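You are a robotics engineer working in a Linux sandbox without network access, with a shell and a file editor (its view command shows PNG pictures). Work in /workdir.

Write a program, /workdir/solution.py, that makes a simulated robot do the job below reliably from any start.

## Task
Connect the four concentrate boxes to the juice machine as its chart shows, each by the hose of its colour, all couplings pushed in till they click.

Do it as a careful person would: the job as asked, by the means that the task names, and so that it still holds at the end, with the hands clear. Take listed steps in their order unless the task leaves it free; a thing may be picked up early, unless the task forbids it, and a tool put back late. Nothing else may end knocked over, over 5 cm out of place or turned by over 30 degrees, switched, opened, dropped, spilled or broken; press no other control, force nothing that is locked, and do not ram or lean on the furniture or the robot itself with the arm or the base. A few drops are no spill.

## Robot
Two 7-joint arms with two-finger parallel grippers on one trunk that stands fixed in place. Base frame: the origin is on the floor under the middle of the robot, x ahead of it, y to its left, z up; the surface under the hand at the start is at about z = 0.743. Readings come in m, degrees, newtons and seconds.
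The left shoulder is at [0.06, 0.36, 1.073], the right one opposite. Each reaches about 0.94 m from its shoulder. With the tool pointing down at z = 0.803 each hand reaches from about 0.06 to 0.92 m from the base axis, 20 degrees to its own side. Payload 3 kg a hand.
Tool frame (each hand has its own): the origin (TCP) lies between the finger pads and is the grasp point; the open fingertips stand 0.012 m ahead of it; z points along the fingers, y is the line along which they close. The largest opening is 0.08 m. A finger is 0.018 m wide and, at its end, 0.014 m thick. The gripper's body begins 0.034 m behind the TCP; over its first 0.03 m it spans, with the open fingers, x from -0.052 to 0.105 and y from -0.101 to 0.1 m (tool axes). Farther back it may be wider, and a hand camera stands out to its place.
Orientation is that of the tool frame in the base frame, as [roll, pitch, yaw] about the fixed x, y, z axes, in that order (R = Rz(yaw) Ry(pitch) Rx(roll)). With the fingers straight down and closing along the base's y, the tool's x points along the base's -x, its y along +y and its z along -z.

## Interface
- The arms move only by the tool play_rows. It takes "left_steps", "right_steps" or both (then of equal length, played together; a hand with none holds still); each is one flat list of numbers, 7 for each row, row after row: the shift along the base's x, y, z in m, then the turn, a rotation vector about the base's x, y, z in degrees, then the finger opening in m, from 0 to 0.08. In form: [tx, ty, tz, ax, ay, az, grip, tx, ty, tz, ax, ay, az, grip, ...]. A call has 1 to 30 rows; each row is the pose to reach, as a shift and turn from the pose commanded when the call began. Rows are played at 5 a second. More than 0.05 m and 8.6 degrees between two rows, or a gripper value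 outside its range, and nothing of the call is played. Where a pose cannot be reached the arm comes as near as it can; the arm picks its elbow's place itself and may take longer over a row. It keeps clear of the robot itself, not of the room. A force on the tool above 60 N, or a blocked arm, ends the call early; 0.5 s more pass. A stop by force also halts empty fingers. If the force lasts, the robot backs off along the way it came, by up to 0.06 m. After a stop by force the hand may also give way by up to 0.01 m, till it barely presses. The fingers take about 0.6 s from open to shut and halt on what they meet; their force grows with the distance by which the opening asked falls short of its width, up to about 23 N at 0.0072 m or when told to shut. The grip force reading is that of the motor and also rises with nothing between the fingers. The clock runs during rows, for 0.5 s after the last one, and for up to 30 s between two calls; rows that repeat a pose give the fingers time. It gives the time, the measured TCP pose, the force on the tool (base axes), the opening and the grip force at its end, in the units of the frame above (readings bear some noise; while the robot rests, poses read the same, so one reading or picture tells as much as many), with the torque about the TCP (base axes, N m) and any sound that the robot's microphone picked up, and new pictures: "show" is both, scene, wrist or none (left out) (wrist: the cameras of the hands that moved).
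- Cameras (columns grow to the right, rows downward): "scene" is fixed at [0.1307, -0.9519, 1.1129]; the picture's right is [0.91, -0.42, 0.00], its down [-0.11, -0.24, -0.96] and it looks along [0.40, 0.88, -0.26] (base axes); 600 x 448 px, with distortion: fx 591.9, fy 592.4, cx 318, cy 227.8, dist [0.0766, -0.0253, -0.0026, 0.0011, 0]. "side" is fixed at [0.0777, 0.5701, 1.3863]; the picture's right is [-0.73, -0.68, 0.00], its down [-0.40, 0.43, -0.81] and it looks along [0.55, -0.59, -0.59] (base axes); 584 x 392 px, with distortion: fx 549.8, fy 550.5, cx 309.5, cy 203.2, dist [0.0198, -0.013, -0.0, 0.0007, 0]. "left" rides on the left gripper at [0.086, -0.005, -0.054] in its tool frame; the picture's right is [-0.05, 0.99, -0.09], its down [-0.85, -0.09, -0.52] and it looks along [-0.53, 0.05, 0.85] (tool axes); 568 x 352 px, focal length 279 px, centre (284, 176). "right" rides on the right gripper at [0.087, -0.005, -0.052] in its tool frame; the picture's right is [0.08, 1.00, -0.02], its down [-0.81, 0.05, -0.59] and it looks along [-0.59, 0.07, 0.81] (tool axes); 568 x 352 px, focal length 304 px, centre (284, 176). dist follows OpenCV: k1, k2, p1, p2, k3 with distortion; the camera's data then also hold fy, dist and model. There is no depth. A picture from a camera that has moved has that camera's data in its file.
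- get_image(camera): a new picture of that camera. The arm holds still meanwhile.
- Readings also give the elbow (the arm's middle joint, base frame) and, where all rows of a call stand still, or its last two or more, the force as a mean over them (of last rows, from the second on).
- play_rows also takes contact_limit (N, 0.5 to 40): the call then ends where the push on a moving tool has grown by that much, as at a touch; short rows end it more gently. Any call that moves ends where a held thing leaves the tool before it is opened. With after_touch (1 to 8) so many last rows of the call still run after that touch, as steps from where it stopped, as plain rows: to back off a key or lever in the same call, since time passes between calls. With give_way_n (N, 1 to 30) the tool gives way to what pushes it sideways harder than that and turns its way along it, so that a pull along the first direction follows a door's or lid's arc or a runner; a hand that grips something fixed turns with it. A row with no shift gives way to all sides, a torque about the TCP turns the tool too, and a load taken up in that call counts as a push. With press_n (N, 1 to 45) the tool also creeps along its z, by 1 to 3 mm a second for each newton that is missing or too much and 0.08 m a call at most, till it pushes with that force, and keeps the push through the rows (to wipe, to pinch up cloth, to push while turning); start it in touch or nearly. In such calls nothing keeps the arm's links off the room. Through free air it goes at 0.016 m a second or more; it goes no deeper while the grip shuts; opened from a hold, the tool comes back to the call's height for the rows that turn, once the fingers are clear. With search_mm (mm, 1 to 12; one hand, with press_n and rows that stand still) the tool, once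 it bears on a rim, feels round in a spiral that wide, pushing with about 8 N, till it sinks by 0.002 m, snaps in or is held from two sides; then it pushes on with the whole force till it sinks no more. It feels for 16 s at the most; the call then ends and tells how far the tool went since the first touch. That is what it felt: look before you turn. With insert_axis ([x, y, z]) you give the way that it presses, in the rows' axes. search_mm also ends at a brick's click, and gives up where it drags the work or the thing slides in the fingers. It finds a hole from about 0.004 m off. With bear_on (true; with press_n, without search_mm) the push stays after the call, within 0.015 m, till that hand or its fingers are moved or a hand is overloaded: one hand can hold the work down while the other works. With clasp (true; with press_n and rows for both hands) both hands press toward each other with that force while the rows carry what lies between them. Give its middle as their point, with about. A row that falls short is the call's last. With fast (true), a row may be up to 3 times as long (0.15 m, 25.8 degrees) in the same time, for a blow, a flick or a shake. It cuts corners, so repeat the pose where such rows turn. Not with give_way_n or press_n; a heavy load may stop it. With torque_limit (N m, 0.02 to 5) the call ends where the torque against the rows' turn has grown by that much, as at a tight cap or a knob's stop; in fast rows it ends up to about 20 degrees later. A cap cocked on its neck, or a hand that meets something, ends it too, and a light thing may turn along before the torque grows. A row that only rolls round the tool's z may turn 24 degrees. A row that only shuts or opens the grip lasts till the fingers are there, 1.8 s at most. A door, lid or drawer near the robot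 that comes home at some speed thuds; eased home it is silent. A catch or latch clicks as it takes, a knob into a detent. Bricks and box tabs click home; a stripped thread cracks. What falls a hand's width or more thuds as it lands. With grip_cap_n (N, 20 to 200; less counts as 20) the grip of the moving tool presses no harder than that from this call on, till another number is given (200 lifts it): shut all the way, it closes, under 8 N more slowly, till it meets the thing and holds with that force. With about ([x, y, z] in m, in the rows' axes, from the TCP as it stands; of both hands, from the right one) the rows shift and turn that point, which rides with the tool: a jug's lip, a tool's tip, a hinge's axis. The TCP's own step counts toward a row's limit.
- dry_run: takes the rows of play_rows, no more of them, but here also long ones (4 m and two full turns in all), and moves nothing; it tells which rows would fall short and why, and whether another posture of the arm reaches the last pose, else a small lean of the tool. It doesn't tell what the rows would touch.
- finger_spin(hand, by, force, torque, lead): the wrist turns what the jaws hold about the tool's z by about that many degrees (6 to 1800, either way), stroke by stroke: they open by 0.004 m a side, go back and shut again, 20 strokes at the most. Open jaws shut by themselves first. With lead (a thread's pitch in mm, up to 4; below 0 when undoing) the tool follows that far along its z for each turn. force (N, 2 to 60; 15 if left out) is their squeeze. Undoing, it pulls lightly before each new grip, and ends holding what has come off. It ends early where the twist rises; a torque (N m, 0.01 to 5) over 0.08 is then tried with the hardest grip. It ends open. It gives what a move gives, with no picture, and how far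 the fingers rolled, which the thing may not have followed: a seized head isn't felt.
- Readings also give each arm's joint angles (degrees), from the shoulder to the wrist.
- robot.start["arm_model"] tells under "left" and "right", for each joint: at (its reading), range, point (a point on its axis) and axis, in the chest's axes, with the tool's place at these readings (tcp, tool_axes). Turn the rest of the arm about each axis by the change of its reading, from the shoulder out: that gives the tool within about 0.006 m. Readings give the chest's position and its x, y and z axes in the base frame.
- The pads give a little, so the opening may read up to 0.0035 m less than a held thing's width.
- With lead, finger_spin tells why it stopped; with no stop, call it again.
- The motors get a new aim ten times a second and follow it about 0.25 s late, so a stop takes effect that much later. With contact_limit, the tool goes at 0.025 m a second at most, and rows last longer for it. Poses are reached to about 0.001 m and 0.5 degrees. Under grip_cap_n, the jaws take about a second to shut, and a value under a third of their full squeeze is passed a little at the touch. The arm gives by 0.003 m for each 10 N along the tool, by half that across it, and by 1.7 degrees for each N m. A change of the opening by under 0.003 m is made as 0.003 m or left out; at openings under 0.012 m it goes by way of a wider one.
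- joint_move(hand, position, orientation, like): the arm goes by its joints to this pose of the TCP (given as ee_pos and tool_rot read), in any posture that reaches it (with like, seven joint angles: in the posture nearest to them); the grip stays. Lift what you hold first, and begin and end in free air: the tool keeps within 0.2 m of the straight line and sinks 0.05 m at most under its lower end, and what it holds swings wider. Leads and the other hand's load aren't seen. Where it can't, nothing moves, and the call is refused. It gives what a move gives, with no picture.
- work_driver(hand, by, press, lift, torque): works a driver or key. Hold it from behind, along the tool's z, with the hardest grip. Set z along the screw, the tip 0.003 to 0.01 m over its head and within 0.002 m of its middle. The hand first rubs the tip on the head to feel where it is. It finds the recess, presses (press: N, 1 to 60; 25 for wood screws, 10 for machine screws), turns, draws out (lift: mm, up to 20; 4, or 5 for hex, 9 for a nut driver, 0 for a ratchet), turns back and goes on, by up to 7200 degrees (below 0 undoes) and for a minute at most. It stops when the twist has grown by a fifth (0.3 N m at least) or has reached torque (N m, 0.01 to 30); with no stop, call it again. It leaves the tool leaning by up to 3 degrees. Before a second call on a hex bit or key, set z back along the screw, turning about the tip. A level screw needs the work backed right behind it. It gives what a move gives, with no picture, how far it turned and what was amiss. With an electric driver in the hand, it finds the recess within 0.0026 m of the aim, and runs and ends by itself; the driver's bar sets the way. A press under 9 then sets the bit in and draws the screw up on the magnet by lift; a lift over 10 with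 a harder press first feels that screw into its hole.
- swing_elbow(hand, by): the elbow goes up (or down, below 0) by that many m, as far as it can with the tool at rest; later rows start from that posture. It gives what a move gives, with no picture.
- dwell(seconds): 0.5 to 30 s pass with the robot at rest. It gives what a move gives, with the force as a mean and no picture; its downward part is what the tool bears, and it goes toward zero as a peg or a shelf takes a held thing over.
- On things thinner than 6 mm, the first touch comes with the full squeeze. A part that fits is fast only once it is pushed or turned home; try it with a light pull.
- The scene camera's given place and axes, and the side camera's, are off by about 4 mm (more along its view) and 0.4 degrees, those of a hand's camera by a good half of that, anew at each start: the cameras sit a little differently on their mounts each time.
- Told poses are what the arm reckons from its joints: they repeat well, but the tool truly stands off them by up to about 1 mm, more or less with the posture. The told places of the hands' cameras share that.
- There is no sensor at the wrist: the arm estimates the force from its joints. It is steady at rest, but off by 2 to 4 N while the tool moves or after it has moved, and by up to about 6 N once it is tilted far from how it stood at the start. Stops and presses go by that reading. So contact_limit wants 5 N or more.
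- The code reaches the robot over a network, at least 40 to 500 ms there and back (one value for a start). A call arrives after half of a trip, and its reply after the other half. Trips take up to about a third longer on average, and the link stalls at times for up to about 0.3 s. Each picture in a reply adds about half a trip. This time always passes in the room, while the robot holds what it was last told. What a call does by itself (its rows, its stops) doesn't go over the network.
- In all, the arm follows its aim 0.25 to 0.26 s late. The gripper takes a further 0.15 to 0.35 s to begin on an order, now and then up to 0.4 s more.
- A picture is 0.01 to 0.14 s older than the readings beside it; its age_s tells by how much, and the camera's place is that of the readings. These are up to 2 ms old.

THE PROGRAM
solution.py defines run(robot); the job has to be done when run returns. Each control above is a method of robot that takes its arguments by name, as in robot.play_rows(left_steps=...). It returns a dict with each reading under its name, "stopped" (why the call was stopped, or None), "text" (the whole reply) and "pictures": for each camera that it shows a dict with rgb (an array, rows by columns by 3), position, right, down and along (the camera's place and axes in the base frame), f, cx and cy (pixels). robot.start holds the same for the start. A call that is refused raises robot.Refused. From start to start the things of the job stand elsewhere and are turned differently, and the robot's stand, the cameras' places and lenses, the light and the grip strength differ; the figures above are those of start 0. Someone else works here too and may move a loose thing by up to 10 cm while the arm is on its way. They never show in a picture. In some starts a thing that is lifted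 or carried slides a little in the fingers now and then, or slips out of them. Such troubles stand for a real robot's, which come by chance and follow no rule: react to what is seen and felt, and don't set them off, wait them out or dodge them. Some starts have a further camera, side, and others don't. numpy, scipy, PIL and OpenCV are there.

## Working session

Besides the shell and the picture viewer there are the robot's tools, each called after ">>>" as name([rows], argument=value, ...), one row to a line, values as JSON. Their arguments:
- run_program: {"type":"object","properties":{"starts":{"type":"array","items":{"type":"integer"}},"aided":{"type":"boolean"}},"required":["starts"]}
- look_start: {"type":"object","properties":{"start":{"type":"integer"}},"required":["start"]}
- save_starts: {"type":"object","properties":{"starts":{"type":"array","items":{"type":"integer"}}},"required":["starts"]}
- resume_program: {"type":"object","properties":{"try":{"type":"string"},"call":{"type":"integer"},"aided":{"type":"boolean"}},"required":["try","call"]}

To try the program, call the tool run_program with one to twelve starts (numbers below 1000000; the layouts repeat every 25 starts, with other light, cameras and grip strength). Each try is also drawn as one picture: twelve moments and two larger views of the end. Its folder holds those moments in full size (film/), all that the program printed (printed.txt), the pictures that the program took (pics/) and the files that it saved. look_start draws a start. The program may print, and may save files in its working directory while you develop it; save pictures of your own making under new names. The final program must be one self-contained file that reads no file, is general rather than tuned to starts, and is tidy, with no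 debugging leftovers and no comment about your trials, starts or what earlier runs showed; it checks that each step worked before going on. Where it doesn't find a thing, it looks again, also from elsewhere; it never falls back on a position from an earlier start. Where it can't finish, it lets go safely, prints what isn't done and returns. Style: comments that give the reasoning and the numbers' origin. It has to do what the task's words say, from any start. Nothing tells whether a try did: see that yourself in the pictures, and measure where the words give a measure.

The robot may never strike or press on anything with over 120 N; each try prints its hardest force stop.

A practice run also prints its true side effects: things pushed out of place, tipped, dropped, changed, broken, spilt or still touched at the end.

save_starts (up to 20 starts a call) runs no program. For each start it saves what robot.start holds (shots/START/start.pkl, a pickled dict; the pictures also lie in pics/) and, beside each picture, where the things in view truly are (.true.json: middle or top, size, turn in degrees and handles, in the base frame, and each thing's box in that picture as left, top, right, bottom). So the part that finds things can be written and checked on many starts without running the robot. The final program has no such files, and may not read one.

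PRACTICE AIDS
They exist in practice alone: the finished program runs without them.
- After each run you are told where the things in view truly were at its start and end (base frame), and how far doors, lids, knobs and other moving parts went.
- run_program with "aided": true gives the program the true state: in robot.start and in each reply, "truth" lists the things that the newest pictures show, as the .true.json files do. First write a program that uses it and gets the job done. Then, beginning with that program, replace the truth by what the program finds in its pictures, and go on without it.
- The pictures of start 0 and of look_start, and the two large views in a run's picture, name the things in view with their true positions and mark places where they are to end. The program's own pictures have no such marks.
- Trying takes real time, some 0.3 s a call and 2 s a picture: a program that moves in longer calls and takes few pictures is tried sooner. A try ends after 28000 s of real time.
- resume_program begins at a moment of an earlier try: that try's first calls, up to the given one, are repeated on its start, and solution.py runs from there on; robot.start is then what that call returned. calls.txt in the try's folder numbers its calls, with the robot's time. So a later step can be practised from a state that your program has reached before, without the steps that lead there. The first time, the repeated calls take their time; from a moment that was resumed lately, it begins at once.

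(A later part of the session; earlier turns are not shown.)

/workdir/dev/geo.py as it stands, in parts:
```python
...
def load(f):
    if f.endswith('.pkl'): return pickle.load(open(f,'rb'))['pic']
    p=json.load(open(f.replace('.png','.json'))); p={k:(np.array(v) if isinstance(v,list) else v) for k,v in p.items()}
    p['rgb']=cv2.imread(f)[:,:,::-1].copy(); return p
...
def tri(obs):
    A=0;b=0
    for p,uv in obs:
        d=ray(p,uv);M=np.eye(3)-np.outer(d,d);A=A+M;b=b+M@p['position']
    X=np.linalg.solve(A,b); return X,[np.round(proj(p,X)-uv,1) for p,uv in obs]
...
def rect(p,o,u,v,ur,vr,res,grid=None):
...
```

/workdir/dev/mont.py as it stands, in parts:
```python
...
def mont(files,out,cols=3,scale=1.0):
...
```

>>> run_program(starts=[3,28,53,78,103,153], aided=true)

```text
start 3: the program ran to its end; ended at 20 s after 14 calls; force stops 3, the hardest at 60 N; side effects: ju pineapple box is still touched; picture: runs/010_start3/film.png
truly, at the start (base frame, m): orange hose middle [0.612, -0.062, 0.745]; orange coupling middle [0.577, 0.219, 0.75], turned -175.0 degrees; orange coupling middle [0.616, -0.347, 0.75], turned 136.0 degrees; green hose middle [0.495, -0.212, 0.745]; green coupling middle [0.388, 0.042, 0.75], turned 119.0 degrees; green coupling middle [0.47, -0.48, 0.75], turned -22.0 degrees; purple hose middle [0.548, -0.214, 0.745]; purple coupling middle [0.496, 0.066, 0.75], turned 146.0 degrees; purple coupling middle [0.574, -0.499, 0.75], turned 159.0 degrees; yellow hose middle [0.64, -0.009, 0.745]; yellow coupling middle [0.583, 0.268, 0.75], turned -175.0 degrees; yellow coupling middle [0.659, -0.293, 0.75], turned 167.0 degrees; apple concentrate box middle [0.747, 0.147, 0.836], turned -86.0 degrees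; grape concentrate box middle [0.778, -0.309, 0.836], turned -85.0 degrees; orange concentrate box middle [0.777, 0.295, 0.836], turned -91.0 degrees; pineapple concentrate box middle [0.77, -0.527, 0.836], turned -86.0 degrees
truly, at the end (base frame, m): orange hose middle [0.612, -0.062, 0.745]; orange coupling middle [0.577, 0.219, 0.75], turned -175.0 degrees; orange coupling middle [0.616, -0.347, 0.75], turned 136.0 degrees; green hose middle [0.495, -0.212, 0.745]; green coupling middle [0.388, 0.042, 0.75], turned 119.0 degrees; green coupling middle [0.47, -0.48, 0.75], turned -22.0 degrees; purple hose middle [0.548, -0.214, 0.745]; purple coupling middle [0.496, 0.066, 0.75], turned 146.0 degrees; purple coupling middle [0.574, -0.499, 0.75], turned 159.0 degrees; yellow hose middle [0.64, -0.009, 0.745]; yellow coupling middle [0.583, 0.268, 0.75], turned -175.0 degrees; yellow coupling middle [0.659, -0.293, 0.75], turned 167.0 degrees; pineapple concentrate box middle [0.761, -0.526, 0.836], turned -86.0 degrees; grape concentrate box middle [0.778, -0.309, 0.836], turned -85.0 degrees; apple concentrate box middle [0.747, 0.147, 0.836], turned -86.0 degrees; orange concentrate box middle [0.777, 0.295, 0.836], turned -91.0 degrees

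start 28: the program ran to its end; ended at 20 s after 14 calls; force stops 0; side effects: none; picture: runs/010_start28/film.png
truly, at the start (base frame, m): orange hose middle [0.615, -0.06, 0.745]; orange coupling middle [0.574, 0.216, 0.75], turned -160.0 degrees; orange coupling middle [0.616, -0.343, 0.75], turned -60.0 degrees; green hose middle [0.499, -0.211, 0.745]; green coupling middle [0.389, 0.042, 0.75], turned 59.0 degrees; green coupling middle [0.467, -0.469, 0.75], turned -43.0 degrees; purple hose middle [0.549, -0.215, 0.745]; purple coupling middle [0.495, 0.066, 0.75], turned 110.0 degrees; purple coupling middle [0.571, -0.499, 0.75], turned 136.0 degrees; yellow hose middle [0.644, -0.012, 0.745]; yellow coupling middle [0.584, 0.256, 0.75], turned -148.0 degrees; yellow coupling middle [0.661, -0.292, 0.75], turned -168.0 degrees; apple concentrate box middle [0.747, 0.147, 0.836], turned -86.0 degrees; orange concentrate box middle [0.777, 0.295, 0.836], turned -91.0 degrees; grape concentrate box middle [0.778, -0.309, 0.836], turned -85.0 degrees; pineapple concentrate box middle [0.77, -0.527, 0.836], turned -86.0 degrees
truly, at the end (base frame, m): orange hose middle [0.615, -0.06, 0.745]; orange coupling middle [0.574, 0.216, 0.75], turned -160.0 degrees; orange coupling middle [0.616, -0.343, 0.75], turned -60.0 degrees; green hose middle [0.499, -0.211, 0.745]; green coupling middle [0.389, 0.042, 0.75], turned 59.0 degrees; green coupling middle [0.467, -0.469, 0.75], turned -43.0 degrees; purple hose middle [0.549, -0.215, 0.745]; purple coupling middle [0.495, 0.066, 0.75], turned 110.0 degrees; purple coupling middle [0.571, -0.499, 0.75], turned 136.0 degrees; yellow hose middle [0.644, -0.012, 0.745]; yellow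 coupling middle [0.584, 0.256, 0.75], turned -148.0 degrees; yellow coupling middle [0.661, -0.292, 0.75], turned -168.0 degrees; pineapple concentrate box middle [0.753, -0.527, 0.836], turned -86.0 degrees; apple concentrate box middle [0.747, 0.147, 0.836], turned -86.0 degrees; grape concentrate box middle [0.778, -0.309, 0.836], turned -85.0 degrees; orange concentrate box middle [0.777, 0.295, 0.836], turned -91.0 degrees

start 53: the program ran to its end; ended at 23 s after 14 calls; force stops 2, the hardest at 60 N; side effects: none; picture: runs/010_start53/film.png
truly, at the start (base frame, m): orange hose middle [0.614, -0.063, 0.745]; orange coupling middle [0.576, 0.215, 0.75], turned -166.0 degrees; orange coupling middle [0.616, -0.348, 0.75], turned 136.0 degrees; green hose middle [0.498, -0.21, 0.745]; green coupling middle [0.388, 0.042, 0.75], turned 72.0 degrees; green coupling middle [0.468, -0.474, 0.75], turned -34.0 degrees; purple hose middle [0.548, -0.212, 0.745]; purple coupling middle [0.495, 0.068, 0.75], turned 150.0 degrees; purple coupling middle [0.572, -0.497, 0.75], turned 148.0 degrees; yellow hose middle [0.646, -0.013, 0.745]; yellow coupling middle [0.585, 0.257, 0.75], turned -150.0 degrees; yellow coupling middle [0.66, -0.296, 0.75], turned 179.0 degrees; apple concentrate box middle [0.747, 0.147, 0.836], turned -86.0 degrees; grape concentrate box middle [0.778, -0.308, 0.836], turned -85.0 degrees; orange concentrate box middle [0.777, 0.296, 0.836], turned -91.0 degrees; pineapple concentrate box middle [0.77, -0.527, 0.836], turned -86.0 degrees
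truly, at the end (base frame, m): orange hose middle [0.614, -0.063, 0.745]; orange coupling middle [0.576, 0.215, 0.75], turned -166.0 degrees; orange coupling middle [0.616, -0.348, 0.75], turned 136.0 degrees; green hose middle [0.498, -0.21, 0.745]; green coupling middle [0.388, 0.042, 0.75], turned 72.0 degrees; green coupling middle [0.468, -0.474, 0.75], turned -34.0 degrees; purple hose middle [0.548, -0.212, 0.745]; purple coupling middle [0.495, 0.068, 0.75], turned 150.0 degrees; purple coupling middle [0.572, -0.497, 0.75], turned 148.0 degrees; yellow hose middle [0.646, -0.013, 0.745]; yellow coupling middle [0.585, 0.257, 0.75], turned -150.0 degrees; yellow coupling middle [0.66, -0.296, 0.75], turned 179.0 degrees; pineapple concentrate box middle [0.743, -0.529, 0.836], turned -86.0 degrees; grape concentrate box middle [0.778, -0.308, 0.836], turned -85.0 degrees; apple concentrate box middle [0.747, 0.147, 0.836], turned -86.0 degrees; orange concentrate box middle [0.777, 0.296, 0.836], turned -91.0 degrees

start 78: the program ran to its end; ended at 20 s after 14 calls; force stops 1, the hardest at 60 N; side effects: none; picture: runs/010_start78/film.png
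truly, at the start (base frame, m): orange hose middle [0.61, -0.063, 0.745]; orange coupling middle [0.577, 0.219, 0.75], turned -177.0 degrees; orange coupling middle [0.616, -0.348, 0.75], turned 146.0 degrees; green hose middle [0.495, -0.212, 0.745]; green coupling middle [0.388, 0.042, 0.75], turned 128.0 degrees; green coupling middle [0.471, -0.482, 0.75], turned -17.0 degrees; purple hose middle [0.548, -0.214, 0.745]; purple coupling middle [0.496, 0.067, 0.75], turned 153.0 degrees; purple coupling middle [0.574, -0.498, 0.75], turned 162.0 degrees; yellow hose middle [0.639, -0.007, 0.745]; yellow coupling middle [0.583, 0.269, 0.75], turned -176.0 degrees; yellow coupling middle [0.659, -0.291, 0.75], turned 170.0 degrees; apple concentrate box middle [0.747, 0.147, 0.836], turned -86.0 degrees; orange concentrate box middle [0.777, 0.295, 0.836], turned -91.0 degrees; grape concentrate box middle [0.778, -0.309, 0.836], turned -85.0 degrees; pineapple concentrate box middle [0.77, -0.527, 0.836], turned -86.0 degrees
truly, at the end (base frame, m): orange hose middle [0.61, -0.063, 0.745]; orange coupling middle [0.577, 0.219, 0.75], turned -177.0 degrees; orange coupling middle [0.616, -0.348, 0.75], turned 146.0 degrees; green hose middle [0.495, -0.212, 0.745]; green coupling middle [0.388, 0.042, 0.75], turned 128.0 degrees; green coupling middle [0.471, -0.482, 0.75], turned -17.0 degrees; purple hose middle [0.548, -0.214, 0.745]; purple coupling middle [0.496, 0.067, 0.75], turned 153.0 degrees; purple coupling middle [0.574, -0.498, 0.75], turned 162.0 degrees; yellow hose middle [0.639, -0.007, 0.745]; yellow coupling middle [0.583, 0.269, 0.75], turned -176.0 degrees; yellow coupling middle [0.659, -0.291, 0.75], turned 170.0 degrees; pineapple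 concentrate box middle [0.747, -0.531, 0.836], turned -88.0 degrees; apple concentrate box middle [0.747, 0.147, 0.836], turned -86.0 degrees; orange concentrate box middle [0.777, 0.295, 0.836], turned -91.0 degrees; grape concentrate box middle [0.778, -0.309, 0.836], turned -85.0 degrees

start 103: the program ran to its end; ended at 21 s after 14 calls; force stops 0; side effects: none; picture: runs/010_start103/film.png
truly, at the start (base frame, m): orange hose middle [0.615, -0.062, 0.745]; orange coupling middle [0.575, 0.213, 0.75], turned -157.0 degrees; orange coupling middle [0.616, -0.345, 0.75], turned 158.0 degrees; green hose middle [0.499, -0.211, 0.745]; green coupling middle [0.389, 0.042, 0.75], turned 81.0 degrees; green coupling middle [0.467, -0.471, 0.75], turned -39.0 degrees; purple hose middle [0.549, -0.215, 0.745]; purple coupling middle [0.495, 0.066, 0.75], turned 114.0 degrees; purple coupling middle [0.571, -0.499, 0.75], turned 141.0 degrees; yellow hose middle [0.644, -0.011, 0.745]; yellow coupling middle [0.584, 0.258, 0.75], turned -150.0 degrees; yellow coupling middle [0.661, -0.292, 0.75], turned -173.0 degrees; apple concentrate box middle [0.747, 0.147, 0.836], turned -86.0 degrees; orange concentrate box middle [0.777, 0.295, 0.836], turned -91.0 degrees; grape concentrate box middle [0.778, -0.309, 0.836], turned -85.0 degrees; pineapple concentrate box middle [0.77, -0.527, 0.836], turned -86.0 degrees
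truly, at the end (base frame, m): orange hose middle [0.615, -0.062, 0.745]; orange coupling middle [0.575, 0.213, 0.75], turned -157.0 degrees; orange coupling middle [0.616, -0.345, 0.75], turned 158.0 degrees; green hose middle [0.499, -0.211, 0.745]; green coupling middle [0.389, 0.042, 0.75], turned 81.0 degrees; green coupling middle [0.467, -0.471, 0.75], turned -39.0 degrees; purple hose middle [0.549, -0.215, 0.745]; purple coupling middle [0.495, 0.066, 0.75], turned 114.0 degrees; purple coupling middle [0.571, -0.499, 0.75], turned 141.0 degrees; yellow hose middle [0.644, -0.011, 0.745]; yellow coupling middle [0.584, 0.258, 0.75], turned -150.0 degrees; yellow coupling middle [0.661, -0.292, 0.75], turned -173.0 degrees; pineapple concentrate box middle [0.77, -0.527, 0.836], turned -86.0 degrees; grape concentrate box middle [0.778, -0.309, 0.836], turned -85.0 degrees; apple concentrate box middle [0.747, 0.147, 0.836], turned -86.0 degrees; orange concentrate box middle [0.777, 0.295, 0.836], turned -91.0 degrees

start 153: the program ran to its end; ended at 18 s after 14 calls; force stops 0; side effects: none; picture: runs/010_start153/film.png
truly, at the start (base frame, m): orange hose middle [0.612, -0.062, 0.745]; orange coupling middle [0.576, 0.218, 0.75], turned -172.0 degrees; orange coupling middle [0.616, -0.347, 0.75], turned 132.0 degrees; green hose middle [0.495, -0.212, 0.745]; green coupling middle [0.388, 0.042, 0.75], turned 113.0 degrees; green coupling middle [0.47, -0.48, 0.75], turned -22.0 degrees; purple hose middle [0.548, -0.214, 0.745]; purple coupling middle [0.496, 0.067, 0.75], turned 138.0 degrees; purple coupling middle [0.573, -0.499, 0.75], turned 152.0 degrees; yellow hose middle [0.64, -0.008, 0.745]; yellow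 coupling middle [0.583, 0.268, 0.75], turned -170.0 degrees; yellow coupling middle [0.659, -0.291, 0.75], turned 174.0 degrees; grape concentrate box middle [0.778, -0.309, 0.836], turned -85.0 degrees; apple concentrate box middle [0.747, 0.147, 0.836], turned -86.0 degrees; pineapple concentrate box middle [0.77, -0.527, 0.836], turned -86.0 degrees; orange concentrate box middle [0.777, 0.295, 0.836], turned -91.0 degrees
truly, at the end (base frame, m): orange hose middle [0.612, -0.062, 0.745]; orange coupling middle [0.576, 0.218, 0.75], turned -172.0 degrees; orange coupling middle [0.616, -0.347, 0.75], turned 132.0 degrees; green hose middle [0.495, -0.212, 0.745]; green coupling middle [0.388, 0.042, 0.75], turned 113.0 degrees; green coupling middle [0.47, -0.48, 0.75], turned -22.0 degrees; purple hose middle [0.548, -0.214, 0.745]; purple coupling middle [0.496, 0.067, 0.75], turned 138.0 degrees; purple coupling middle [0.573, -0.499, 0.75], turned 152.0 degrees; yellow hose middle [0.64, -0.008, 0.745]; yellow coupling middle [0.583, 0.268, 0.75], turned -170.0 degrees; yellow coupling middle [0.659, -0.291, 0.75], turned 174.0 degrees; pineapple concentrate box middle [0.747, -0.527, 0.836], turned -90.0 degrees; grape concentrate box middle [0.778, -0.309, 0.836], turned -85.0 degrees; apple concentrate box middle [0.747, 0.147, 0.836], turned -86.0 degrees; orange concentrate box middle [0.777, 0.295, 0.836], turned -91.0 degrees
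```

```bash
cd /workdir && for s in 28 103 3; do echo == $s; cut -c1-220 runs/010_start$s/log.txt | tail -12; done
```

```text
== 28
go t 5.7 [0.7698, -0.5265, 0.9716] [-179.7, -0.2, -86.4] F [0.7, -0.3, 1.0] T [0.01, 0.11, -0.01] gap 0.08 0.1 stop  []
go t 8.0 [0.7702, -0.5273, 0.9431] [-179.8, -0.1, -86.4] F [0.3, 0.6, 0.4] T [0.07, 0.03, 0.14] gap 0.08 0.0 stop stopped in row 2 (right hand): the force on the tool changed by as muc []
press t 10.0 [0.7709, -0.5271, 0.9429] [-180.0, 0.0, -86.4] F [-5.4, 0.6, 39.8] T [0.38, 0.91, 0.16] gap 0.08 0.2 stop  []
drag t 11.3 [0.7642, -0.5275, 0.9431] [-179.8, -0.1, -86.4] F [17.3, -0.2, 32.4] T [0.27, 1.42, 0.05] gap 0.0783 0.1 stop  []
drag t 13.0 [0.7469, -0.5279, 0.9429] [-179.9, -0.1, -86.4] F [15.1, 0.4, 44.2] T [0.38, 2.2, 0.03] gap 0.0783 0.0 stop  []
drag t 14.4 [0.7356, -0.5287, 0.9429] [180.0, 0.0, -86.4] F [14.7, 4.4, 55.1] T [0.52, 3.04, -0.18] gap 0.0785 0.0 stop  []
[{'name': 'pineapple concentrate box', 'centre': [0.753, -0.527, 0.836], 'yaw': -86.0, 'tilt': 0, 'foot_top_z': [0.741, 0.931]}]
turn t 16.4 [0.7377, -0.5317, 0.943] [180.0, 0.0, -93.5] F [-5.4, -2.3, 32.2] T [0.06, -0.92, 0.19] gap 0.0792 0.1 stop  []
turn t 17.7 [0.7388, -0.5351, 0.9431] [-179.8, -0.1, -102.0] F [5.5, -12.2, 39.3] T [0.73, 2.05, 0.57] gap 0.0792 0.1 stop  []
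turn t 19.1 [0.7385, -0.5348, 0.9433] [-179.6, -0.1, -110.2] F [7.0, -10.8, 35.1] T [0.81, 1.64, 0.53] gap 0.0792 0.0 stop  []
[{'name': 'pineapple concentrate box', 'centre': [0.753, -0.527, 0.836], 'yaw': -86.0, 'tilt': 0, 'foot_top_z': [0.741, 0.931]}]
go t 20.4 [0.7351, -0.5296, 0.9689] [179.8, 0.0, -110.5] F [-0.5, 0.0, 0.6] T [0.0, 0.0, 0.13] gap 0.08 0.1 stop  []
== 103
go t 5.1 [0.7699, -0.527, 0.9718] [-179.9, -0.2, -86.0] F [0.5, -0.6, 3.0] T [-0.16, 0.06, -0.03] gap 0.08 0.0 stop  []
go t 7.4 [0.77, -0.5266, 0.9431] [-179.9, -0.1, -86.3] F [1.1, 0.6, 1.5] T [-0.36, 0.04, 0.1] gap 0.08 0.0 stop stopped in row 2 (right hand): the force on the tool changed by as muc []
press t 9.5 [0.7741, -0.5262, 0.9432] [-179.8, 0.0, -86.2] F [10.5, -1.2, 37.6] T [0.07, 1.92, 0.04] gap 0.079 0.0 stop  []
drag t 11.3 [0.7711, -0.5269, 0.9434] [-179.6, -0.1, -86.1] F [23.2, -3.0, 30.1] T [0.29, 0.79, -0.05] gap 0.0788 0.0 stop  []
drag t 13.2 [0.7545, -0.5281, 0.9468] [-176.8, -0.1, -86.3] F [26.6, -0.5, 45.0] T [0.34, 0.3, -0.06] gap 0.0796 0.1 stop  []
drag t 14.8 [0.7408, -0.5285, 0.9487] [-174.5, -0.2, -86.4] F [28.7, -0.5, 41.8] T [0.36, -1.67, -0.09] gap 0.08 1.3 stop  []
[{'name': 'pineapple concentrate box', 'centre': [0.761, -0.528, 0.843], 'yaw': -86.0, 'tilt': 5, 'foot_top_z': [0.741, 0.945]}]
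turn t 16.6 [0.7378, -0.5234, 0.943] [-180.0, 0.0, -92.1] F [15.4, 9.6, 38.8] T [-0.26, -2.17, 0.84] gap 0.08 0.2 stop  []
turn t 18.1 [0.738, -0.5177, 0.9433] [-180.0, 0.7, -100.7] F [12.4, 15.8, 38.7] T [-0.38, -1.96, 1.2] gap 0.08 0.1 stop  []
turn t 19.5 [0.7363, -0.5178, 0.9443] [179.6, 1.0, -109.8] F [6.1, 20.5, 44.2] T [-0.4, -1.72, 1.33] gap 0.0798 0.0 stop  []
[{'name': 'pineapple concentrate box', 'centre': [0.77, -0.529, 0.837], 'yaw': -86.0, 'tilt': 1, 'foot_top_z': [0.741, 0.933]}]
go t 20.9 [0.7255, -0.5291, 0.9659] [174.7, -0.4, -112.9] F [0.6, 0.5, 2.6] T [-0.12, 0.13, 0.07] gap 0.08 0.2 stop  []
== 3
go t 4.8 [0.7705, -0.5265, 0.9702] [179.8, 0.0, -86.2] F [-1.0, -1.1, 0.7] T [0.02, -0.05, -0.04] gap 0.08 0.0 stop  []
go t 7.0 [0.7704, -0.5266, 0.9432] [-180.0, 0.0, -86.4] F [0.3, -1.3, 1.7] T [-0.01, 0.09, 0.09] gap 0.08 0.1 stop stopped in row 1 (right hand): the force on the tool changed by as muc []
press t 9.0 [0.7726, -0.5263, 0.9429] [180.0, 0.0, -86.3] F [-4.5, 2.0, 39.2] T [-0.39, 0.44, -0.24] gap 0.0793 0.1 stop  []
drag t 10.3 [0.7689, -0.5277, 0.9429] [-180.0, 0.0, -86.4] F [-2.2, 0.3, 3.5] T [0.05, -0.08, 0.12] gap 0.0796 0.1 stop stopped in row 3 (right hand): the force on the tool passed its limit  ['stops so far: 1, the hardes
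drag t 12.4 [0.7569, -0.5287, 0.943] [-180.0, 0.0, -86.4] F [-1.2, -0.8, 4.6] T [0.03, 0.07, 0.12] gap 0.08 0.0 stop stopped in row 6 (right hand): the force on the tool passed its limit  ['stops so far: 2, the hardest a
drag t 14.2 [0.7422, -0.5289, 0.9431] [-180.0, -0.1, -86.3] F [-6.0, -1.2, 47.3] T [0.6, -1.41, 0.28] gap 0.0771 0.0 stop  ['stops so far: 2, the hardest at 60 N']
[{'name': 'pineapple concentrate box', 'centre': [0.761, -0.527, 0.836], 'yaw': -86.0, 'tilt': 0, 'foot_top_z': [0.741, 0.931]}]
turn t 15.6 [0.7407, -0.532, 0.9432] [179.9, 0.0, -93.8] F [-9.4, -2.0, 39.4] T [-0.49, -1.82, 0.06] gap 0.0778 0.1 stop  ['stops so far: 2, the hardest at 60 N']
turn t 17.3 [0.7421, -0.5349, 0.9432] [180.0, 0.0, -101.4] F [-5.5, -2.4, 29.3] T [-0.4, -0.89, 0.14] gap 0.079 0.1 stop  ['stops so far: 2, the hardest at 60 N']
turn t 18.6 [0.7438, -0.5381, 0.9432] [180.0, 0.0, -110.2] F [7.9, -11.1, 39.1] T [0.42, 2.1, 0.25] gap 0.0778 0.0 stop  ['stops so far: 2, the hardest at 60 N']
[{'name': 'pineapple concentrate box', 'centre': [0.761, -0.527, 0.836], 'yaw': -86.0, 'tilt': 0, 'foot_top_z': [0.741, 0.931]}]
go t 19.6 [0.7441, -0.5384, 0.9431] [-180.0, 0.0, -110.4] F [-3.4, -0.2, 7.7] T [-0.16, -0.42, 0.06] gap 0.0796 0.0 stop stopped in row 2 (right hand): the force on the tool passed its limit  ['stops so far: 3, the harde
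```

```bash
cd /workdir && cat > dev/t1.py <<'E'
import sys; sys.path.insert(0,'dev')
from geo import *; from mont import mont
ims=[]
for s in (208,):
    for k in ('p03_left','p04_right'):
        ims.append(cv2.resize(load(f'runs/009_start{s}/{k}.pkl')['rgb'][:,130:430,::-1].copy(),None,fx=3,fy=3,interpolation=cv2.INTER_CUBIC))
mont(ims,'view/b.png',2,1)
E
python3 dev/t1.py
```

```text
(no output)
```

View /workdir/view/b.png

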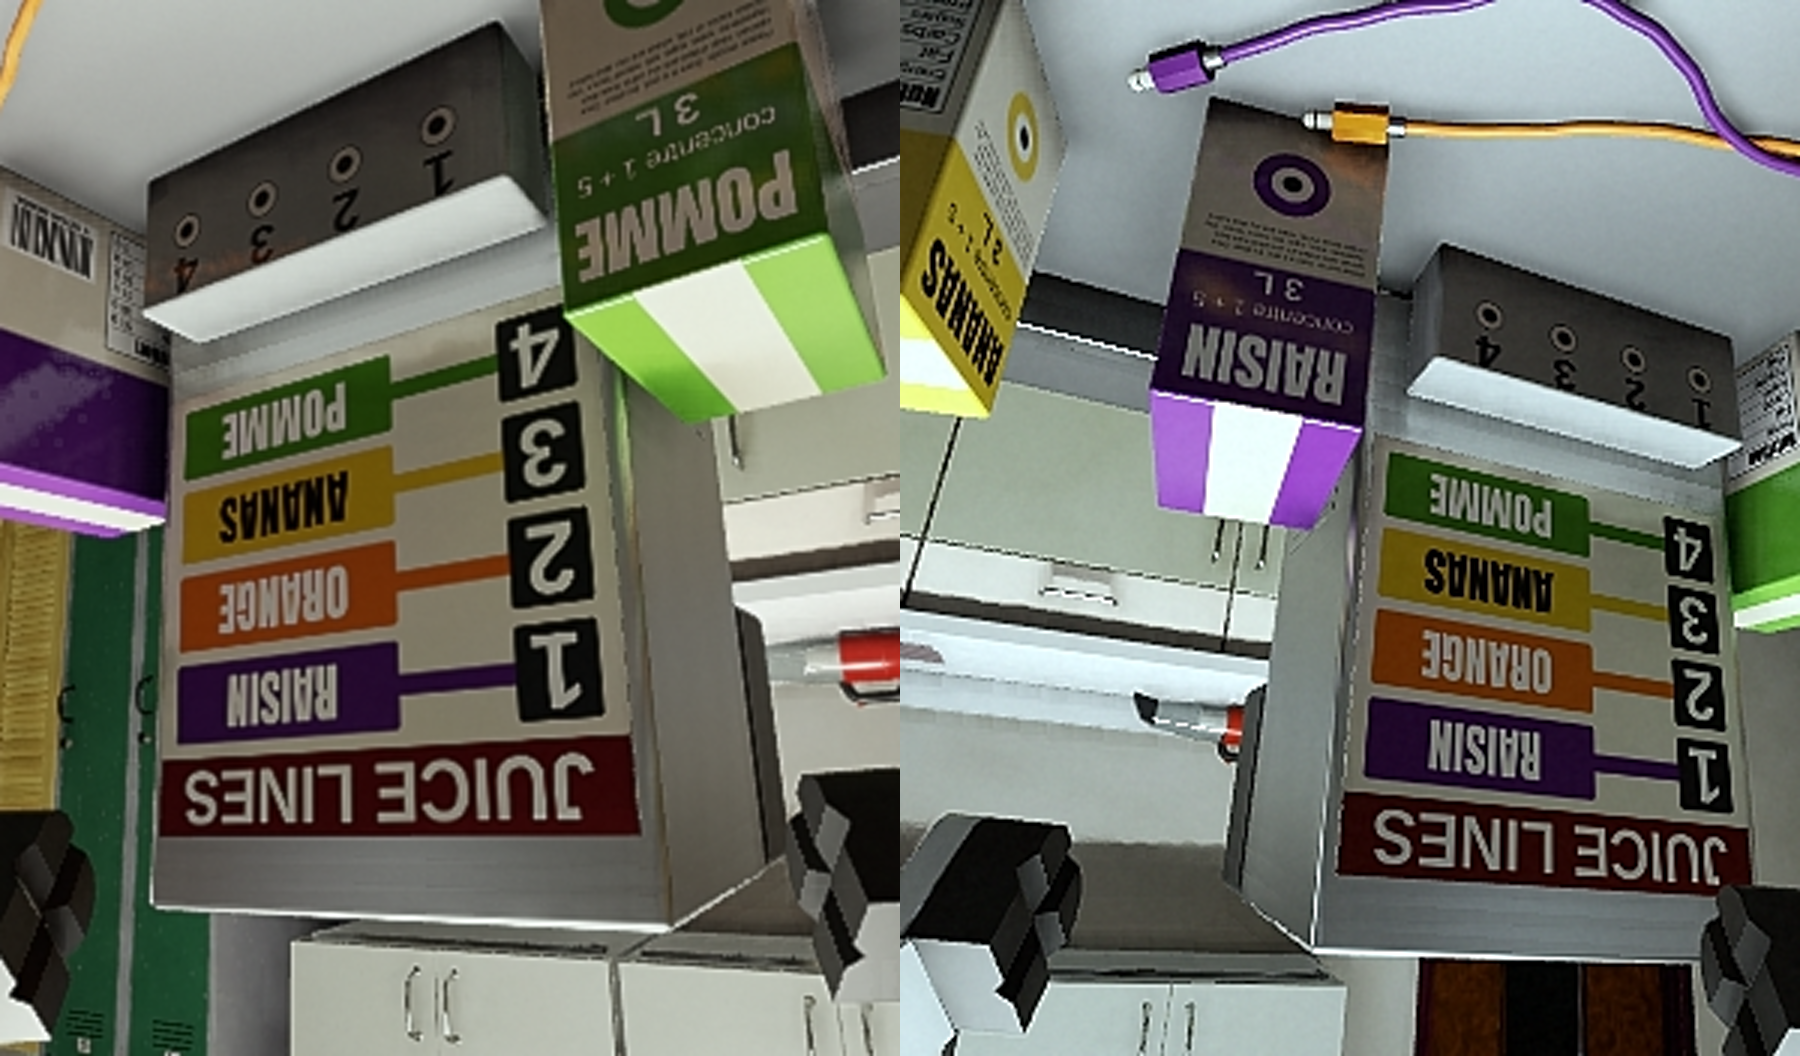

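```bash
cd /workdir && cat > dev/t1.py <<'E'
import sys; sys.path.insert(0,'dev')
from geo import *; from mont import mont
L=load('runs/009_start208/p03_left.pkl');R=load('runs/009_start208/p04_right.pkl')
T=pickle.load(open('runs/009_start208/p03_left.pkl','rb'))['truth']; tz=[t['foot_top_z'][0] for t in T if 'box' in t['name']][0]; print(tz)
P={'p1':((437,126),(1698,379)),'p2':((345,164),(1633,359)),'p3':((261,199),(1563,338)),'p4':((187,230),(1489,315)),
'hTL':((641,835),(1752,894)),'hTR':((160,837),(1338,874)),'hBR':((163,759),(1344,791)),'mTL':((668,925),(1775,965)),'mTR':((155,905),(1315,947)),
'gBL':((390,354),(1588,497)),'gBR':((187,411),(1388,451)),'bTL':((507,175),(1742,443)),'bTR':((145,313),(1435,357)),'bBackL':((545,224),(1697,467))}
X={}
for k,(a,b) in P.items():
    X[k],e=tri([(L,((a[0]+.5)/3-.5+130,(a[1]+.5)/3-.5)),(R,((b[0]-900+.5)/3-.5+130,(b[1]+.5)/3-.5))]); print(k,X[k].round(4),e)
o=np.mean([X['p%d'%i] for i in(1,2,3,4)],0); o[2]-=.05
v=X['hTL']-X['hTR']+X['bTL']-X['bTR']; v[2]=0; v/=np.linalg.norm(v); u=np.cross(v,[0,0,1]); Z=np.array([0,0,1])
print(o,np.degrees(np.arctan2(u[1],u[0])))
for k in X: print(k,(np.array([u,v,Z])@(X[k]-o)).round(4))
ims=[rect(p,o+u*.05,-v,-Z,(-.2,.2),(-.5,-.05),.0005,.02) for p in(L,R)]
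mont(ims,'view/b.png',2,1)
E
python3 dev/t1.py
```

```text
0.74
p1 [0.7196 0.1068 0.7899] [array([0.5, 1.5]), array([ 0.5, -0.9])]
p2 [0.7216 0.0493 0.7898] [array([0.6, 1.5]), array([ 0.5, -1.1])]
p3 [ 0.7234 -0.0089  0.7902] [array([0.6, 1.6]), array([ 0.5, -1.2])]
p4 [ 0.7256 -0.0662  0.79  ] [array([0.7, 1.4]), array([ 0.5, -1.3])]
hTL [0.768  0.1654 1.1377] [array([ 0., -0.]), array([-0.,  0.])]
hTR [ 0.7757 -0.122   1.1379] [array([-0.1,  0.6]), array([ 0.1, -0.7])]
hBR [ 0.7763 -0.1223  1.095 ] [array([-0. ,  1.1]), array([ 0.1, -1.1])]
mTL [0.7639 0.1746 1.1755] [array([0.1, 1.9]), array([-0.3, -1.3])]
mTR [ 0.7812 -0.1294  1.1747] [array([-0. ,  0.1]), array([ 0. , -0.1])]
gBL [0.7701 0.045  0.8803] [array([0.3, 1.1]), array([ 0.3, -0.8])]
gBR [ 0.7764 -0.1105  0.8795] [array([0.5, 1.7]), array([ 0.4, -1.6])]
bTL [0.7192 0.1435 0.8325] [array([0.5, 1.7]), array([ 0.5, -1. ])]
bTR [ 0.7298 -0.1023  0.8322] [array([0.5, 1.2]), array([ 0.4, -1.1])]
bBackL [0.7639 0.1449 0.8341] [array([0.3, 1.1]), array([ 0.3, -0.7])]
[0.72254287 0.02024918 0.73996694] 1.9699447502568848
p1 [0.0001 0.0866 0.0499]
p2 [0.0001 0.0291 0.0498]
p3 [-0.0002 -0.0292  0.0503]
p4 [ 0.0001 -0.0865  0.05  ]
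hTL [0.0504 0.1435 0.3978]
hTR [ 0.0483 -0.144   0.398 ]
hBR [ 0.0489 -0.1443  0.355 ]
mTL [0.0466 0.1528 0.4356]
mTR [ 0.0535 -0.1516  0.4347]
gBL [0.0484 0.0231 0.1404]
gBR [ 0.0493 -0.1326  0.1395]
bTL [0.0009 0.1233 0.0926]
bTR [ 0.003  -0.1227  0.0922]
bBackL [0.0456 0.1232 0.0942]
```

View /workdir/view/b.png

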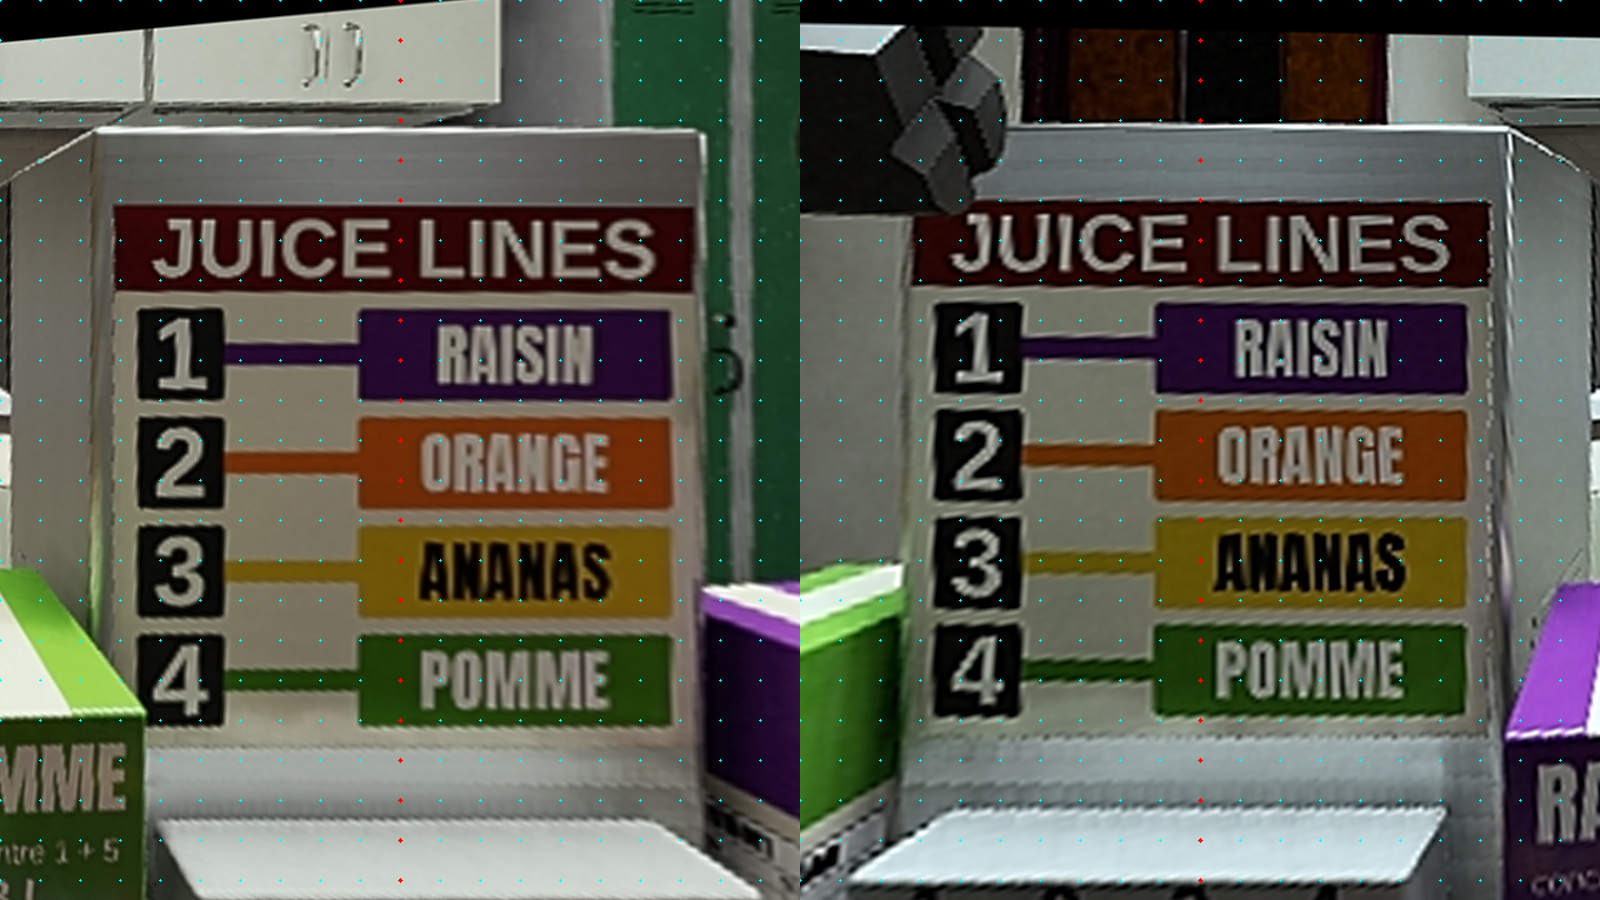

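```bash
mkdir -p /workdir/src && cd /workdir
cat > src/a_head.py <<'E'
"""Connect four concentrate boxes to the juice machine, each by the hose of its colour."""
import heapq
import itertools
from dataclasses import dataclass

import cv2
import numpy as np
from scipy import ndimage
from scipy.spatial import cKDTree
from scipy.spatial.transform import Rotation

UP = np.array([0.0, 0.0, 1.0])
HANDS = {"left": 1, "right": -1}  # the sign of y on each hand's side

# Hue ranges in degrees, after white balance. Boxes, hoses and chart labels share them.
HUES = {"orange": (10, 43), "yellow": (43, 72), "green": (72, 150), "purple": (250, 320)}

# Sizes of the parts in m, by triangulation from the hand cameras and by touch.
BOX_DEPTH, BOX_WIDTH, BOX_HEIGHT = 0.16, 0.105, 0.19
HOLE_HEIGHT = 0.05  # of ports and box sockets alike
HEX_LENGTH, HEX_WIDTH, NIPPLE_LENGTH = 0.030, 0.018, 0.016
HOSE_WIDTH = 0.007

# The machine's frame has its origin on the table under the middle of the port block's face,
# x into the machine and y to the left.
PORT_Y = (0.087, 0.029, -0.029, -0.087)  # ports 1 to 4
ROW_Z = (0.324, 0.270, 0.216, 0.162)  # chart rows 1 to 4
CHART_X = 0.049
RAIL_X, RAIL_HALF_LENGTH = 0.16, 0.50  # the fixed rail behind the boxes
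TABLE_Z = 0.743  # as told; only where the search for the true height begins


# ---------------------------------------------------------------------------------- geometry

def direction(heading):
    """The level unit vector at a heading in degrees."""
    return np.array([np.cos(np.radians(heading)), np.sin(np.radians(heading)), 0.0])


def heading_of(vector):
    return np.degrees(np.arctan2(vector[1], vector[0]))


def wrap(angle, period=360):
    return (angle + period / 2) % period - period / 2


def steps(low, high, step):
    """From low to high, both included."""
    return np.arange(low, high + step / 2, step)


@dataclass
class Frame:
    """An upright frame: a place and a heading in degrees."""
    origin: np.ndarray
    heading: float

    @property
    def axes(self):
        return np.array([direction(self.heading), direction(self.heading + 90), UP])

    def world(self, points):
        return self.origin + np.asarray(points) @ self.axes

    def local(self, points):
        return (np.asarray(points) - self.origin) @ self.axes.T

    def grid(self, x, y, z):
        """World points of a plane, given by two ranges and one number."""
        return self.world(np.squeeze(np.stack(np.meshgrid(x, y, z, indexing="ij"), -1)))


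E
cat > src/b_see.py <<'E'
# ------------------------------------------------------------------------------------ seeing

class View:
    """A hand camera's picture, white-balanced, that can be read at points of the room."""

    def __init__(self, picture):
        self.position = np.array(picture["position"], float)
        self.axes = np.array([picture["right"], picture["down"], picture["along"]], float)
        self.focal, self.centre = picture["f"], np.array([picture["cx"], picture["cy"]])
        rgb = np.asarray(picture["rgb"], np.float32)
        # Most of the room is grey, so its pale, unclipped pixels show the camera's colour cast.
        high, low = rgb.max(2), rgb.min(2)
        grey = rgb[(low > 0.7 * high) & (low > 50) & (high < 245)]
        cast = np.median(grey / grey.mean(1, keepdims=True), 0) if len(grey) else np.ones(3)
        self.rgb = (rgb / cast).astype(np.float32)

    def pixels(self, points):
        seen = (np.asarray(points) - self.position) @ self.axes.T
        return seen[..., :2] / np.maximum(seen[..., 2:], 1e-3) * self.focal + self.centre

    def read(self, points, image=None):
        """The picture, or a layer of its size, at a grid of points; 0 where out of view."""
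        at = self.pixels(points).astype(np.float32)
        return cv2.remap(self.rgb if image is None else image, at, None, cv2.INTER_LINEAR)


def colour_layers(rgb):
    """For each colour, from 0 to 1, how clearly each pixel has it."""
    hue, saturation, value = cv2.split(cv2.cvtColor(rgb, cv2.COLOR_RGB2HSV))
    vivid = np.clip((saturation - 0.15) / 0.2, 0, 1) * np.clip((saturation * value - 12) / 16, 0, 1)
    return {name: vivid * ((hue >= low) & (hue < high)) for name, (low, high) in HUES.items()}


def match(image, template, mask=None):
    """Normalised correlation of a template at each place where it lies wholly in the image."""
    mask = None if mask is None else mask.astype(np.uint8)
    score = cv2.matchTemplate(image, template.astype(np.float32), cv2.TM_CCOEFF_NORMED, mask=mask)
    return np.where(np.abs(score) <= 1, score, 0)


def peak(score):
    return np.unravel_index(np.argmax(score), score.shape)


def padded(offsets, span):
    """The range that a template of this span covers when shifted by each of the offsets."""
    return offsets[0] + span[0] + (span[1] - span[0]) * np.arange(len(offsets) + len(span) - 1)


def fit_chart(views, guess, turns, xs, y_reach, z_reach, step):
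    """The machine frame near a guess in which the chart's pattern of ink fits best."""
    y, z = steps(-0.14, 0.14, step), steps(0.132, 0.358, step)
    Y, Z = np.meshgrid(y, z, indexing="ij")
    off_row = np.min([np.abs(Z - row) for row in ROW_Z], 0)
    tile, label = np.abs(Y - 0.1105), np.abs(Y + 0.056)
    ink = (off_row < 0.0225) & ((tile < 0.0215) | (label < 0.078))
    ink |= (off_row < 0.005) & (np.abs(Y) < 0.13) | (Z > 0.355)
    lettering = (off_row < 0.019) & ((tile < 0.015) | (label < 0.052))
    ys, zs = steps(-y_reach, y_reach, step), steps(-z_reach, z_reach, step)
    best = (-1, guess)
    for turn, x in itertools.product(turns, xs):
        frame = Frame(guess.origin, guess.heading + turn)
        plane = frame.grid(CHART_X + x, padded(ys, y), padded(zs, z))
        # Every ink is dark in at least one channel, the paper in none.
        score = np.mean([match(view.read(plane).min(2), ~ink, ~lettering) for view in views], 0)
        i, j = peak(score)
        if score[i, j] > best[0]:
            best = (score[i, j], Frame(frame.world([x, ys[i], zs[j]]), frame.heading))
    return best


def find_machine(views):
    """How well the chart was seen, from 0 to 1, and the machine's frame."""
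    ahead = Frame(np.array([0.78, 0.0, TABLE_Z]), 0.0)
    _, rough = fit_chart(views, ahead, steps(-30, 30, 5), steps(-0.24, 0.24, 0.012), 0.6, 0.032, 0.004)
    return fit_chart(views, rough, steps(-4, 4, 0.5), steps(-0.012, 0.012, 0.002), 0.012, 0.009, 0.0015)


def read_chart(views, machine):
    """The index of the port for each colour, or None if a row's colour isn't clear."""
    shares = np.zeros((4, 4))
    for view, (port, z) in itertools.product(views, enumerate(ROW_Z)):
        label = machine.grid(CHART_X, steps(-0.13, 0.018, 0.002), steps(z - 0.019, z + 0.019, 0.002))
        shares[port] += [layer.mean() / len(views) for layer in colour_layers(view.read(label)).values()]
    ports = max(itertools.permutations(range(4)), key=lambda order: shares[order, range(4)].sum())
    return dict(zip(HUES, ports)) if shares[ports, range(4)].min() > 0.25 else None


def fit_box_top(view, colour, guess, turns, x_reach, y_reach, step):
    """The frame near a guess in which a box's top, coloured with a white tape along it, fits best."""
    x, y = steps(-0.088, 0.088, step), steps(-0.06, 0.06, step)
    X, Y = np.meshgrid(x, y, indexing="ij")
    top = (np.abs(X) < BOX_DEPTH / 2) & (np.abs(Y) < BOX_WIDTH / 2)
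    tape = top & (np.abs(Y) < 0.021)
    xs, ys = steps(-x_reach, x_reach, step), steps(-y_reach, y_reach, step)
    # The light comes from above, so a top is much brighter than the sides of the same colour.
    paint = colour_layers(view.rgb)[colour] * view.rgb.max(2)
    white = view.rgb.min(2)
    best = (-1, guess)
    for turn in turns:
        frame = Frame(guess.origin, guess.heading + turn)
        plane = frame.grid(padded(xs, x), padded(ys, y), BOX_HEIGHT)
        painted = view.read(plane, paint)
        score = (match(painted, top & ~tape) + match(view.read(plane, white), tape, top | (np.abs(Y) < 0.021))) / 2
        cover = cv2.matchTemplate(np.float32(painted > 40), np.float32(top & ~tape), cv2.TM_CCORR)
        score *= np.minimum(1, cover / (top & ~tape).sum() / 0.7)
        i, j = peak(score)
        if score[i, j] > best[0]:
            best = (score[i, j], Frame(frame.world([xs[i], ys[j], 0]), frame.heading))
    return best


def find_box(views, machine, colour):
    """The frame under a box's middle, x from its socket to its back; None if it isn't seen."""
    fits = [fit_box_top(view, colour, machine, steps(-90, 80, 10), 0.7, 0.7, 0.008) for view in views]
    index = np.argmax([score for score, _ in fits])
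    score, box = fit_box_top(views[index], colour, fits[index][1], steps(-8, 8, 1), 0.016, 0.012, 0.001)
    box.heading = machine.heading + wrap(box.heading - machine.heading, 180)
    box.score = score  #dev
    return box if score > 0.55 else None


E
cat > dev/t2.py <<'E'
import sys,time,pickle; sys.path.insert(0,'dev')
exec(open('src/a_head.py').read()+open('src/b_see.py').read())
NAME={'orange':'orange','yellow':'pineapple','green':'apple','purple':'grape'}
import glob
out={}
for d in sorted(glob.glob('runs/009_*')):
    P=[pickle.load(open(f,'rb')) for f in sorted(glob.glob(d+'/p0*.pkl'))]
    V=[View(p['pic']) for p in P[:6]]
    T={t['name']:t for p in P for t in p['truth']}
    t0=time.time(); s,m=find_machine(V[2:4]); tz=T['grape concentrate box']['foot_top_z'][0]
    print(d,round(s,2),m.origin.round(4),m.heading,'dz',round(m.origin[2]-tz,4),read_chart(V[2:4],m),round(time.time()-t0,1))
    out[d]=(m.origin,m.heading)
    for c in HUES:
        t0=time.time(); b=find_box(V[:2],m,c); t=T[NAME[c]+' concentrate box']
        if b is None: print('   ',c,'NONE'); continue
        print('   ',c,round(b.score,2),((b.origin-t['centre'])[:2]*1000).round(1),round(wrap(b.heading-t['yaw']-90),1),m.local(b.origin).round(3),b.heading-m.heading,round(time.time()-t0,1))
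pickle.dump(out,open('view/m009.pkl','wb'))
E
python3 dev/t2.py
```

```text
runs/009_start200 0.91 [ 0.7232 -0.0853  0.747 ] 5.0 dz 0.004 {'orange': 1, 'yellow': 2, 'green': 3, 'purple': 0} 9.0
    orange NONE
    yellow 0.94 [-3.2  2.1] 0.0 [ 0.044 -0.41   0.   ] -26.0 0.4
    green 0.95 [-1.6 -0.9] 0.0 [0.026 0.214 0.   ] 2.0 0.4
    purple 0.95 [-5.5  0.3] 0.0 [ 0.028 -0.243  0.   ] -8.0 0.4
runs/009_start202 0.84 [ 0.7    -0.2269  0.7365] -7.0 dz 0.0015 {'orange': 1, 'yellow': 2, 'green': 3, 'purple': 0} 9.0
    orange NONETraceback (most recent call last):
  File "/workdir/dev/t2.py", line 14, in <module>
    t0=time.time(); b=find_box(V[:2],m,c); t=T[NAME[c]+' concentrate box']
                                             ~^^^^^^^^^^^^^^^^^^^^^^^^^^^^
KeyError: 'pineapple concentrate box'
```

```bash
cd /workdir && cat > dev/t3.py <<'E'
import sys,time,pickle; sys.path.insert(0,'dev')
exec(open('src/a_head.py').read()+open('src/b_see.py').read())
NAME={'orange':'orange','yellow':'pineapple','green':'apple','purple':'grape'}
import glob
for d in sorted(glob.glob('runs/009_*')):
    P=[pickle.load(open(f,'rb')) for f in sorted(glob.glob(d+'/p0*.pkl'))]
    V=[View(p['pic']) for p in P[:6]]
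    T={t['name']:t for p in P for t in p['truth']}
    line=d[-3:]
    def st(v,g):
        a=v.read(g); hsv=cv2.cvtColor(a,cv2.COLOR_RGB2HSV).reshape(-1,3); m=np.median(hsv,0); return ' %3d %.2f %3d |'%tuple(m)
    for c in HUES:
        t=T.get(NAME[c]+' concentrate box')
        if t is None: line+='              |'; continue
        f=Frame(np.array(t['centre']),t['yaw']+90)
        line+=st(V[0 if c in('orange','green') else 1],f.grid(steps(-.06,.06,.004),steps(.03,.045,.003),.095))
    line+='|'
    for c in HUES:
        ts=sorted({tuple(t['centre']) for p in P for t in p['truth'] if t['name']==c+' coupling'},key=lambda c:-c[1])
        for v,t in((V[4],ts[0]),(V[5],ts[-1])):
            line+=st(v,Frame(np.array(t),0).grid(steps(-.005,.005,.001),steps(-.005,.005,.001),.005))
    print(line)
E
python3 dev/t3.py
```

```text
200  43 0.77 243 |  49 0.52 267 |  92 0.59 217 | 287 0.56 215 ||  31 0.61 230 |  38 0.60 231 |  56 0.22 252 |  53 0.51 224 |  98 0.53 159 |  95 0.48 188 | 278 0.21 213 | 282 0.33 182 |
202  43 0.45 223 |              |  86 0.55 209 | 281 0.58 205 ||  34 0.73 214 |  35 0.39 223 |  62 0.22 227 |  54 0.39 221 |  95 0.33 202 |  88 0.53 192 | 270 0.32 204 | 283 0.50 177 |
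204  48 0.72 207 |  61 0.44 234 |  88 0.67 202 | 280 0.67 177 ||  35 0.78 190 |  38 0.44 215 |  57 0.62 199 |  59 0.53 205 |  94 0.59 167 | 102 0.27 176 | 293 0.42 105 | 273 0.25 183 |
206  50 0.55 223 |  70 0.32 235 |  88 0.55 232 | 282 0.66 208 ||  39 0.56 205 |  43 0.33 228 |  54 0.74 169 |  61 0.32 224 | 100 0.47 169 | 101 0.37 165 | 276 0.49 178 | 280 0.34 191 |
208  42 0.72 217 |  57 0.57 222 |  91 0.58 195 | 283 0.65 174 ||  33 0.80 206 |  36 0.75 201 |  53 0.74 200 |  55 0.46 211 |  96 0.44 170 | 100 0.51 135 | 280 0.46 126 | 283 0.46 163 |
213              |  58 0.49 235 |  92 0.60 211 | 276 0.56 185 ||  38 0.57 215 |  43 0.50 238 |  60 0.31 219 |  66 0.33 247 | 113 0.21 196 |  94 0.51 209 | 270 0.38 197 | 273 0.40 209 |
216  51 0.71 244 |  60 0.49 236 |  96 0.46 243 | 283 0.56 187 ||  38 0.62 244 |  37 0.61 231 |  57 0.53 245 |  50 0.60 194 | 119 0.16 234 |  90 0.54 204 | 274 0.66 187 | 281 0.49 190 |
218              |  66 0.59 246 |              | 280 0.60 210 ||  50 0.61 230 |  43 0.74 228 |  73 0.41 253 |  60 0.36 224 | 142 0.18 246 |  98 0.59 194 | 268 0.36 231 | 283 0.57 179 |
219  45 0.72 209 |  64 0.44 221 |  93 0.50 195 | 282 0.57 187 ||  39 0.76 207 |  41 0.60 221 |  59 0.53 214 |  53 0.59 190 | 100 0.61 141 |  97 0.43 154 | 278 0.59 134 | 278 0.24 193 |
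220              |              |  84 0.57 202 |              ||  45 0.60 227 |  40 0.26  24 |  55 0.55 207 |  65 0.20 248 |  93 0.61 173 | 105 0.21 238 | 276 0.33 202 | 276 0.41 209 |
222  44 0.65 223 |  55 0.45 199 |  91 0.51 205 | 280 0.62 165 ||  33 0.65 216 |  30 0.51 206 |  50 0.64 208 |  45 0.43 188 |  95 0.28 188 |  91 0.42 156 | 272 0.18 199 | 275 0.46 144 |
224  45 0.61 215 |  63 0.39 239 |  89 0.57 202 | 279 0.59 213 ||  37 0.59 211 |  41 0.31 245 |  53 0.73 179 |  56 0.26 244 |  94 0.58 159 |  96 0.38 205 | 276 0.27 186 | 278 0.36 223 |
```

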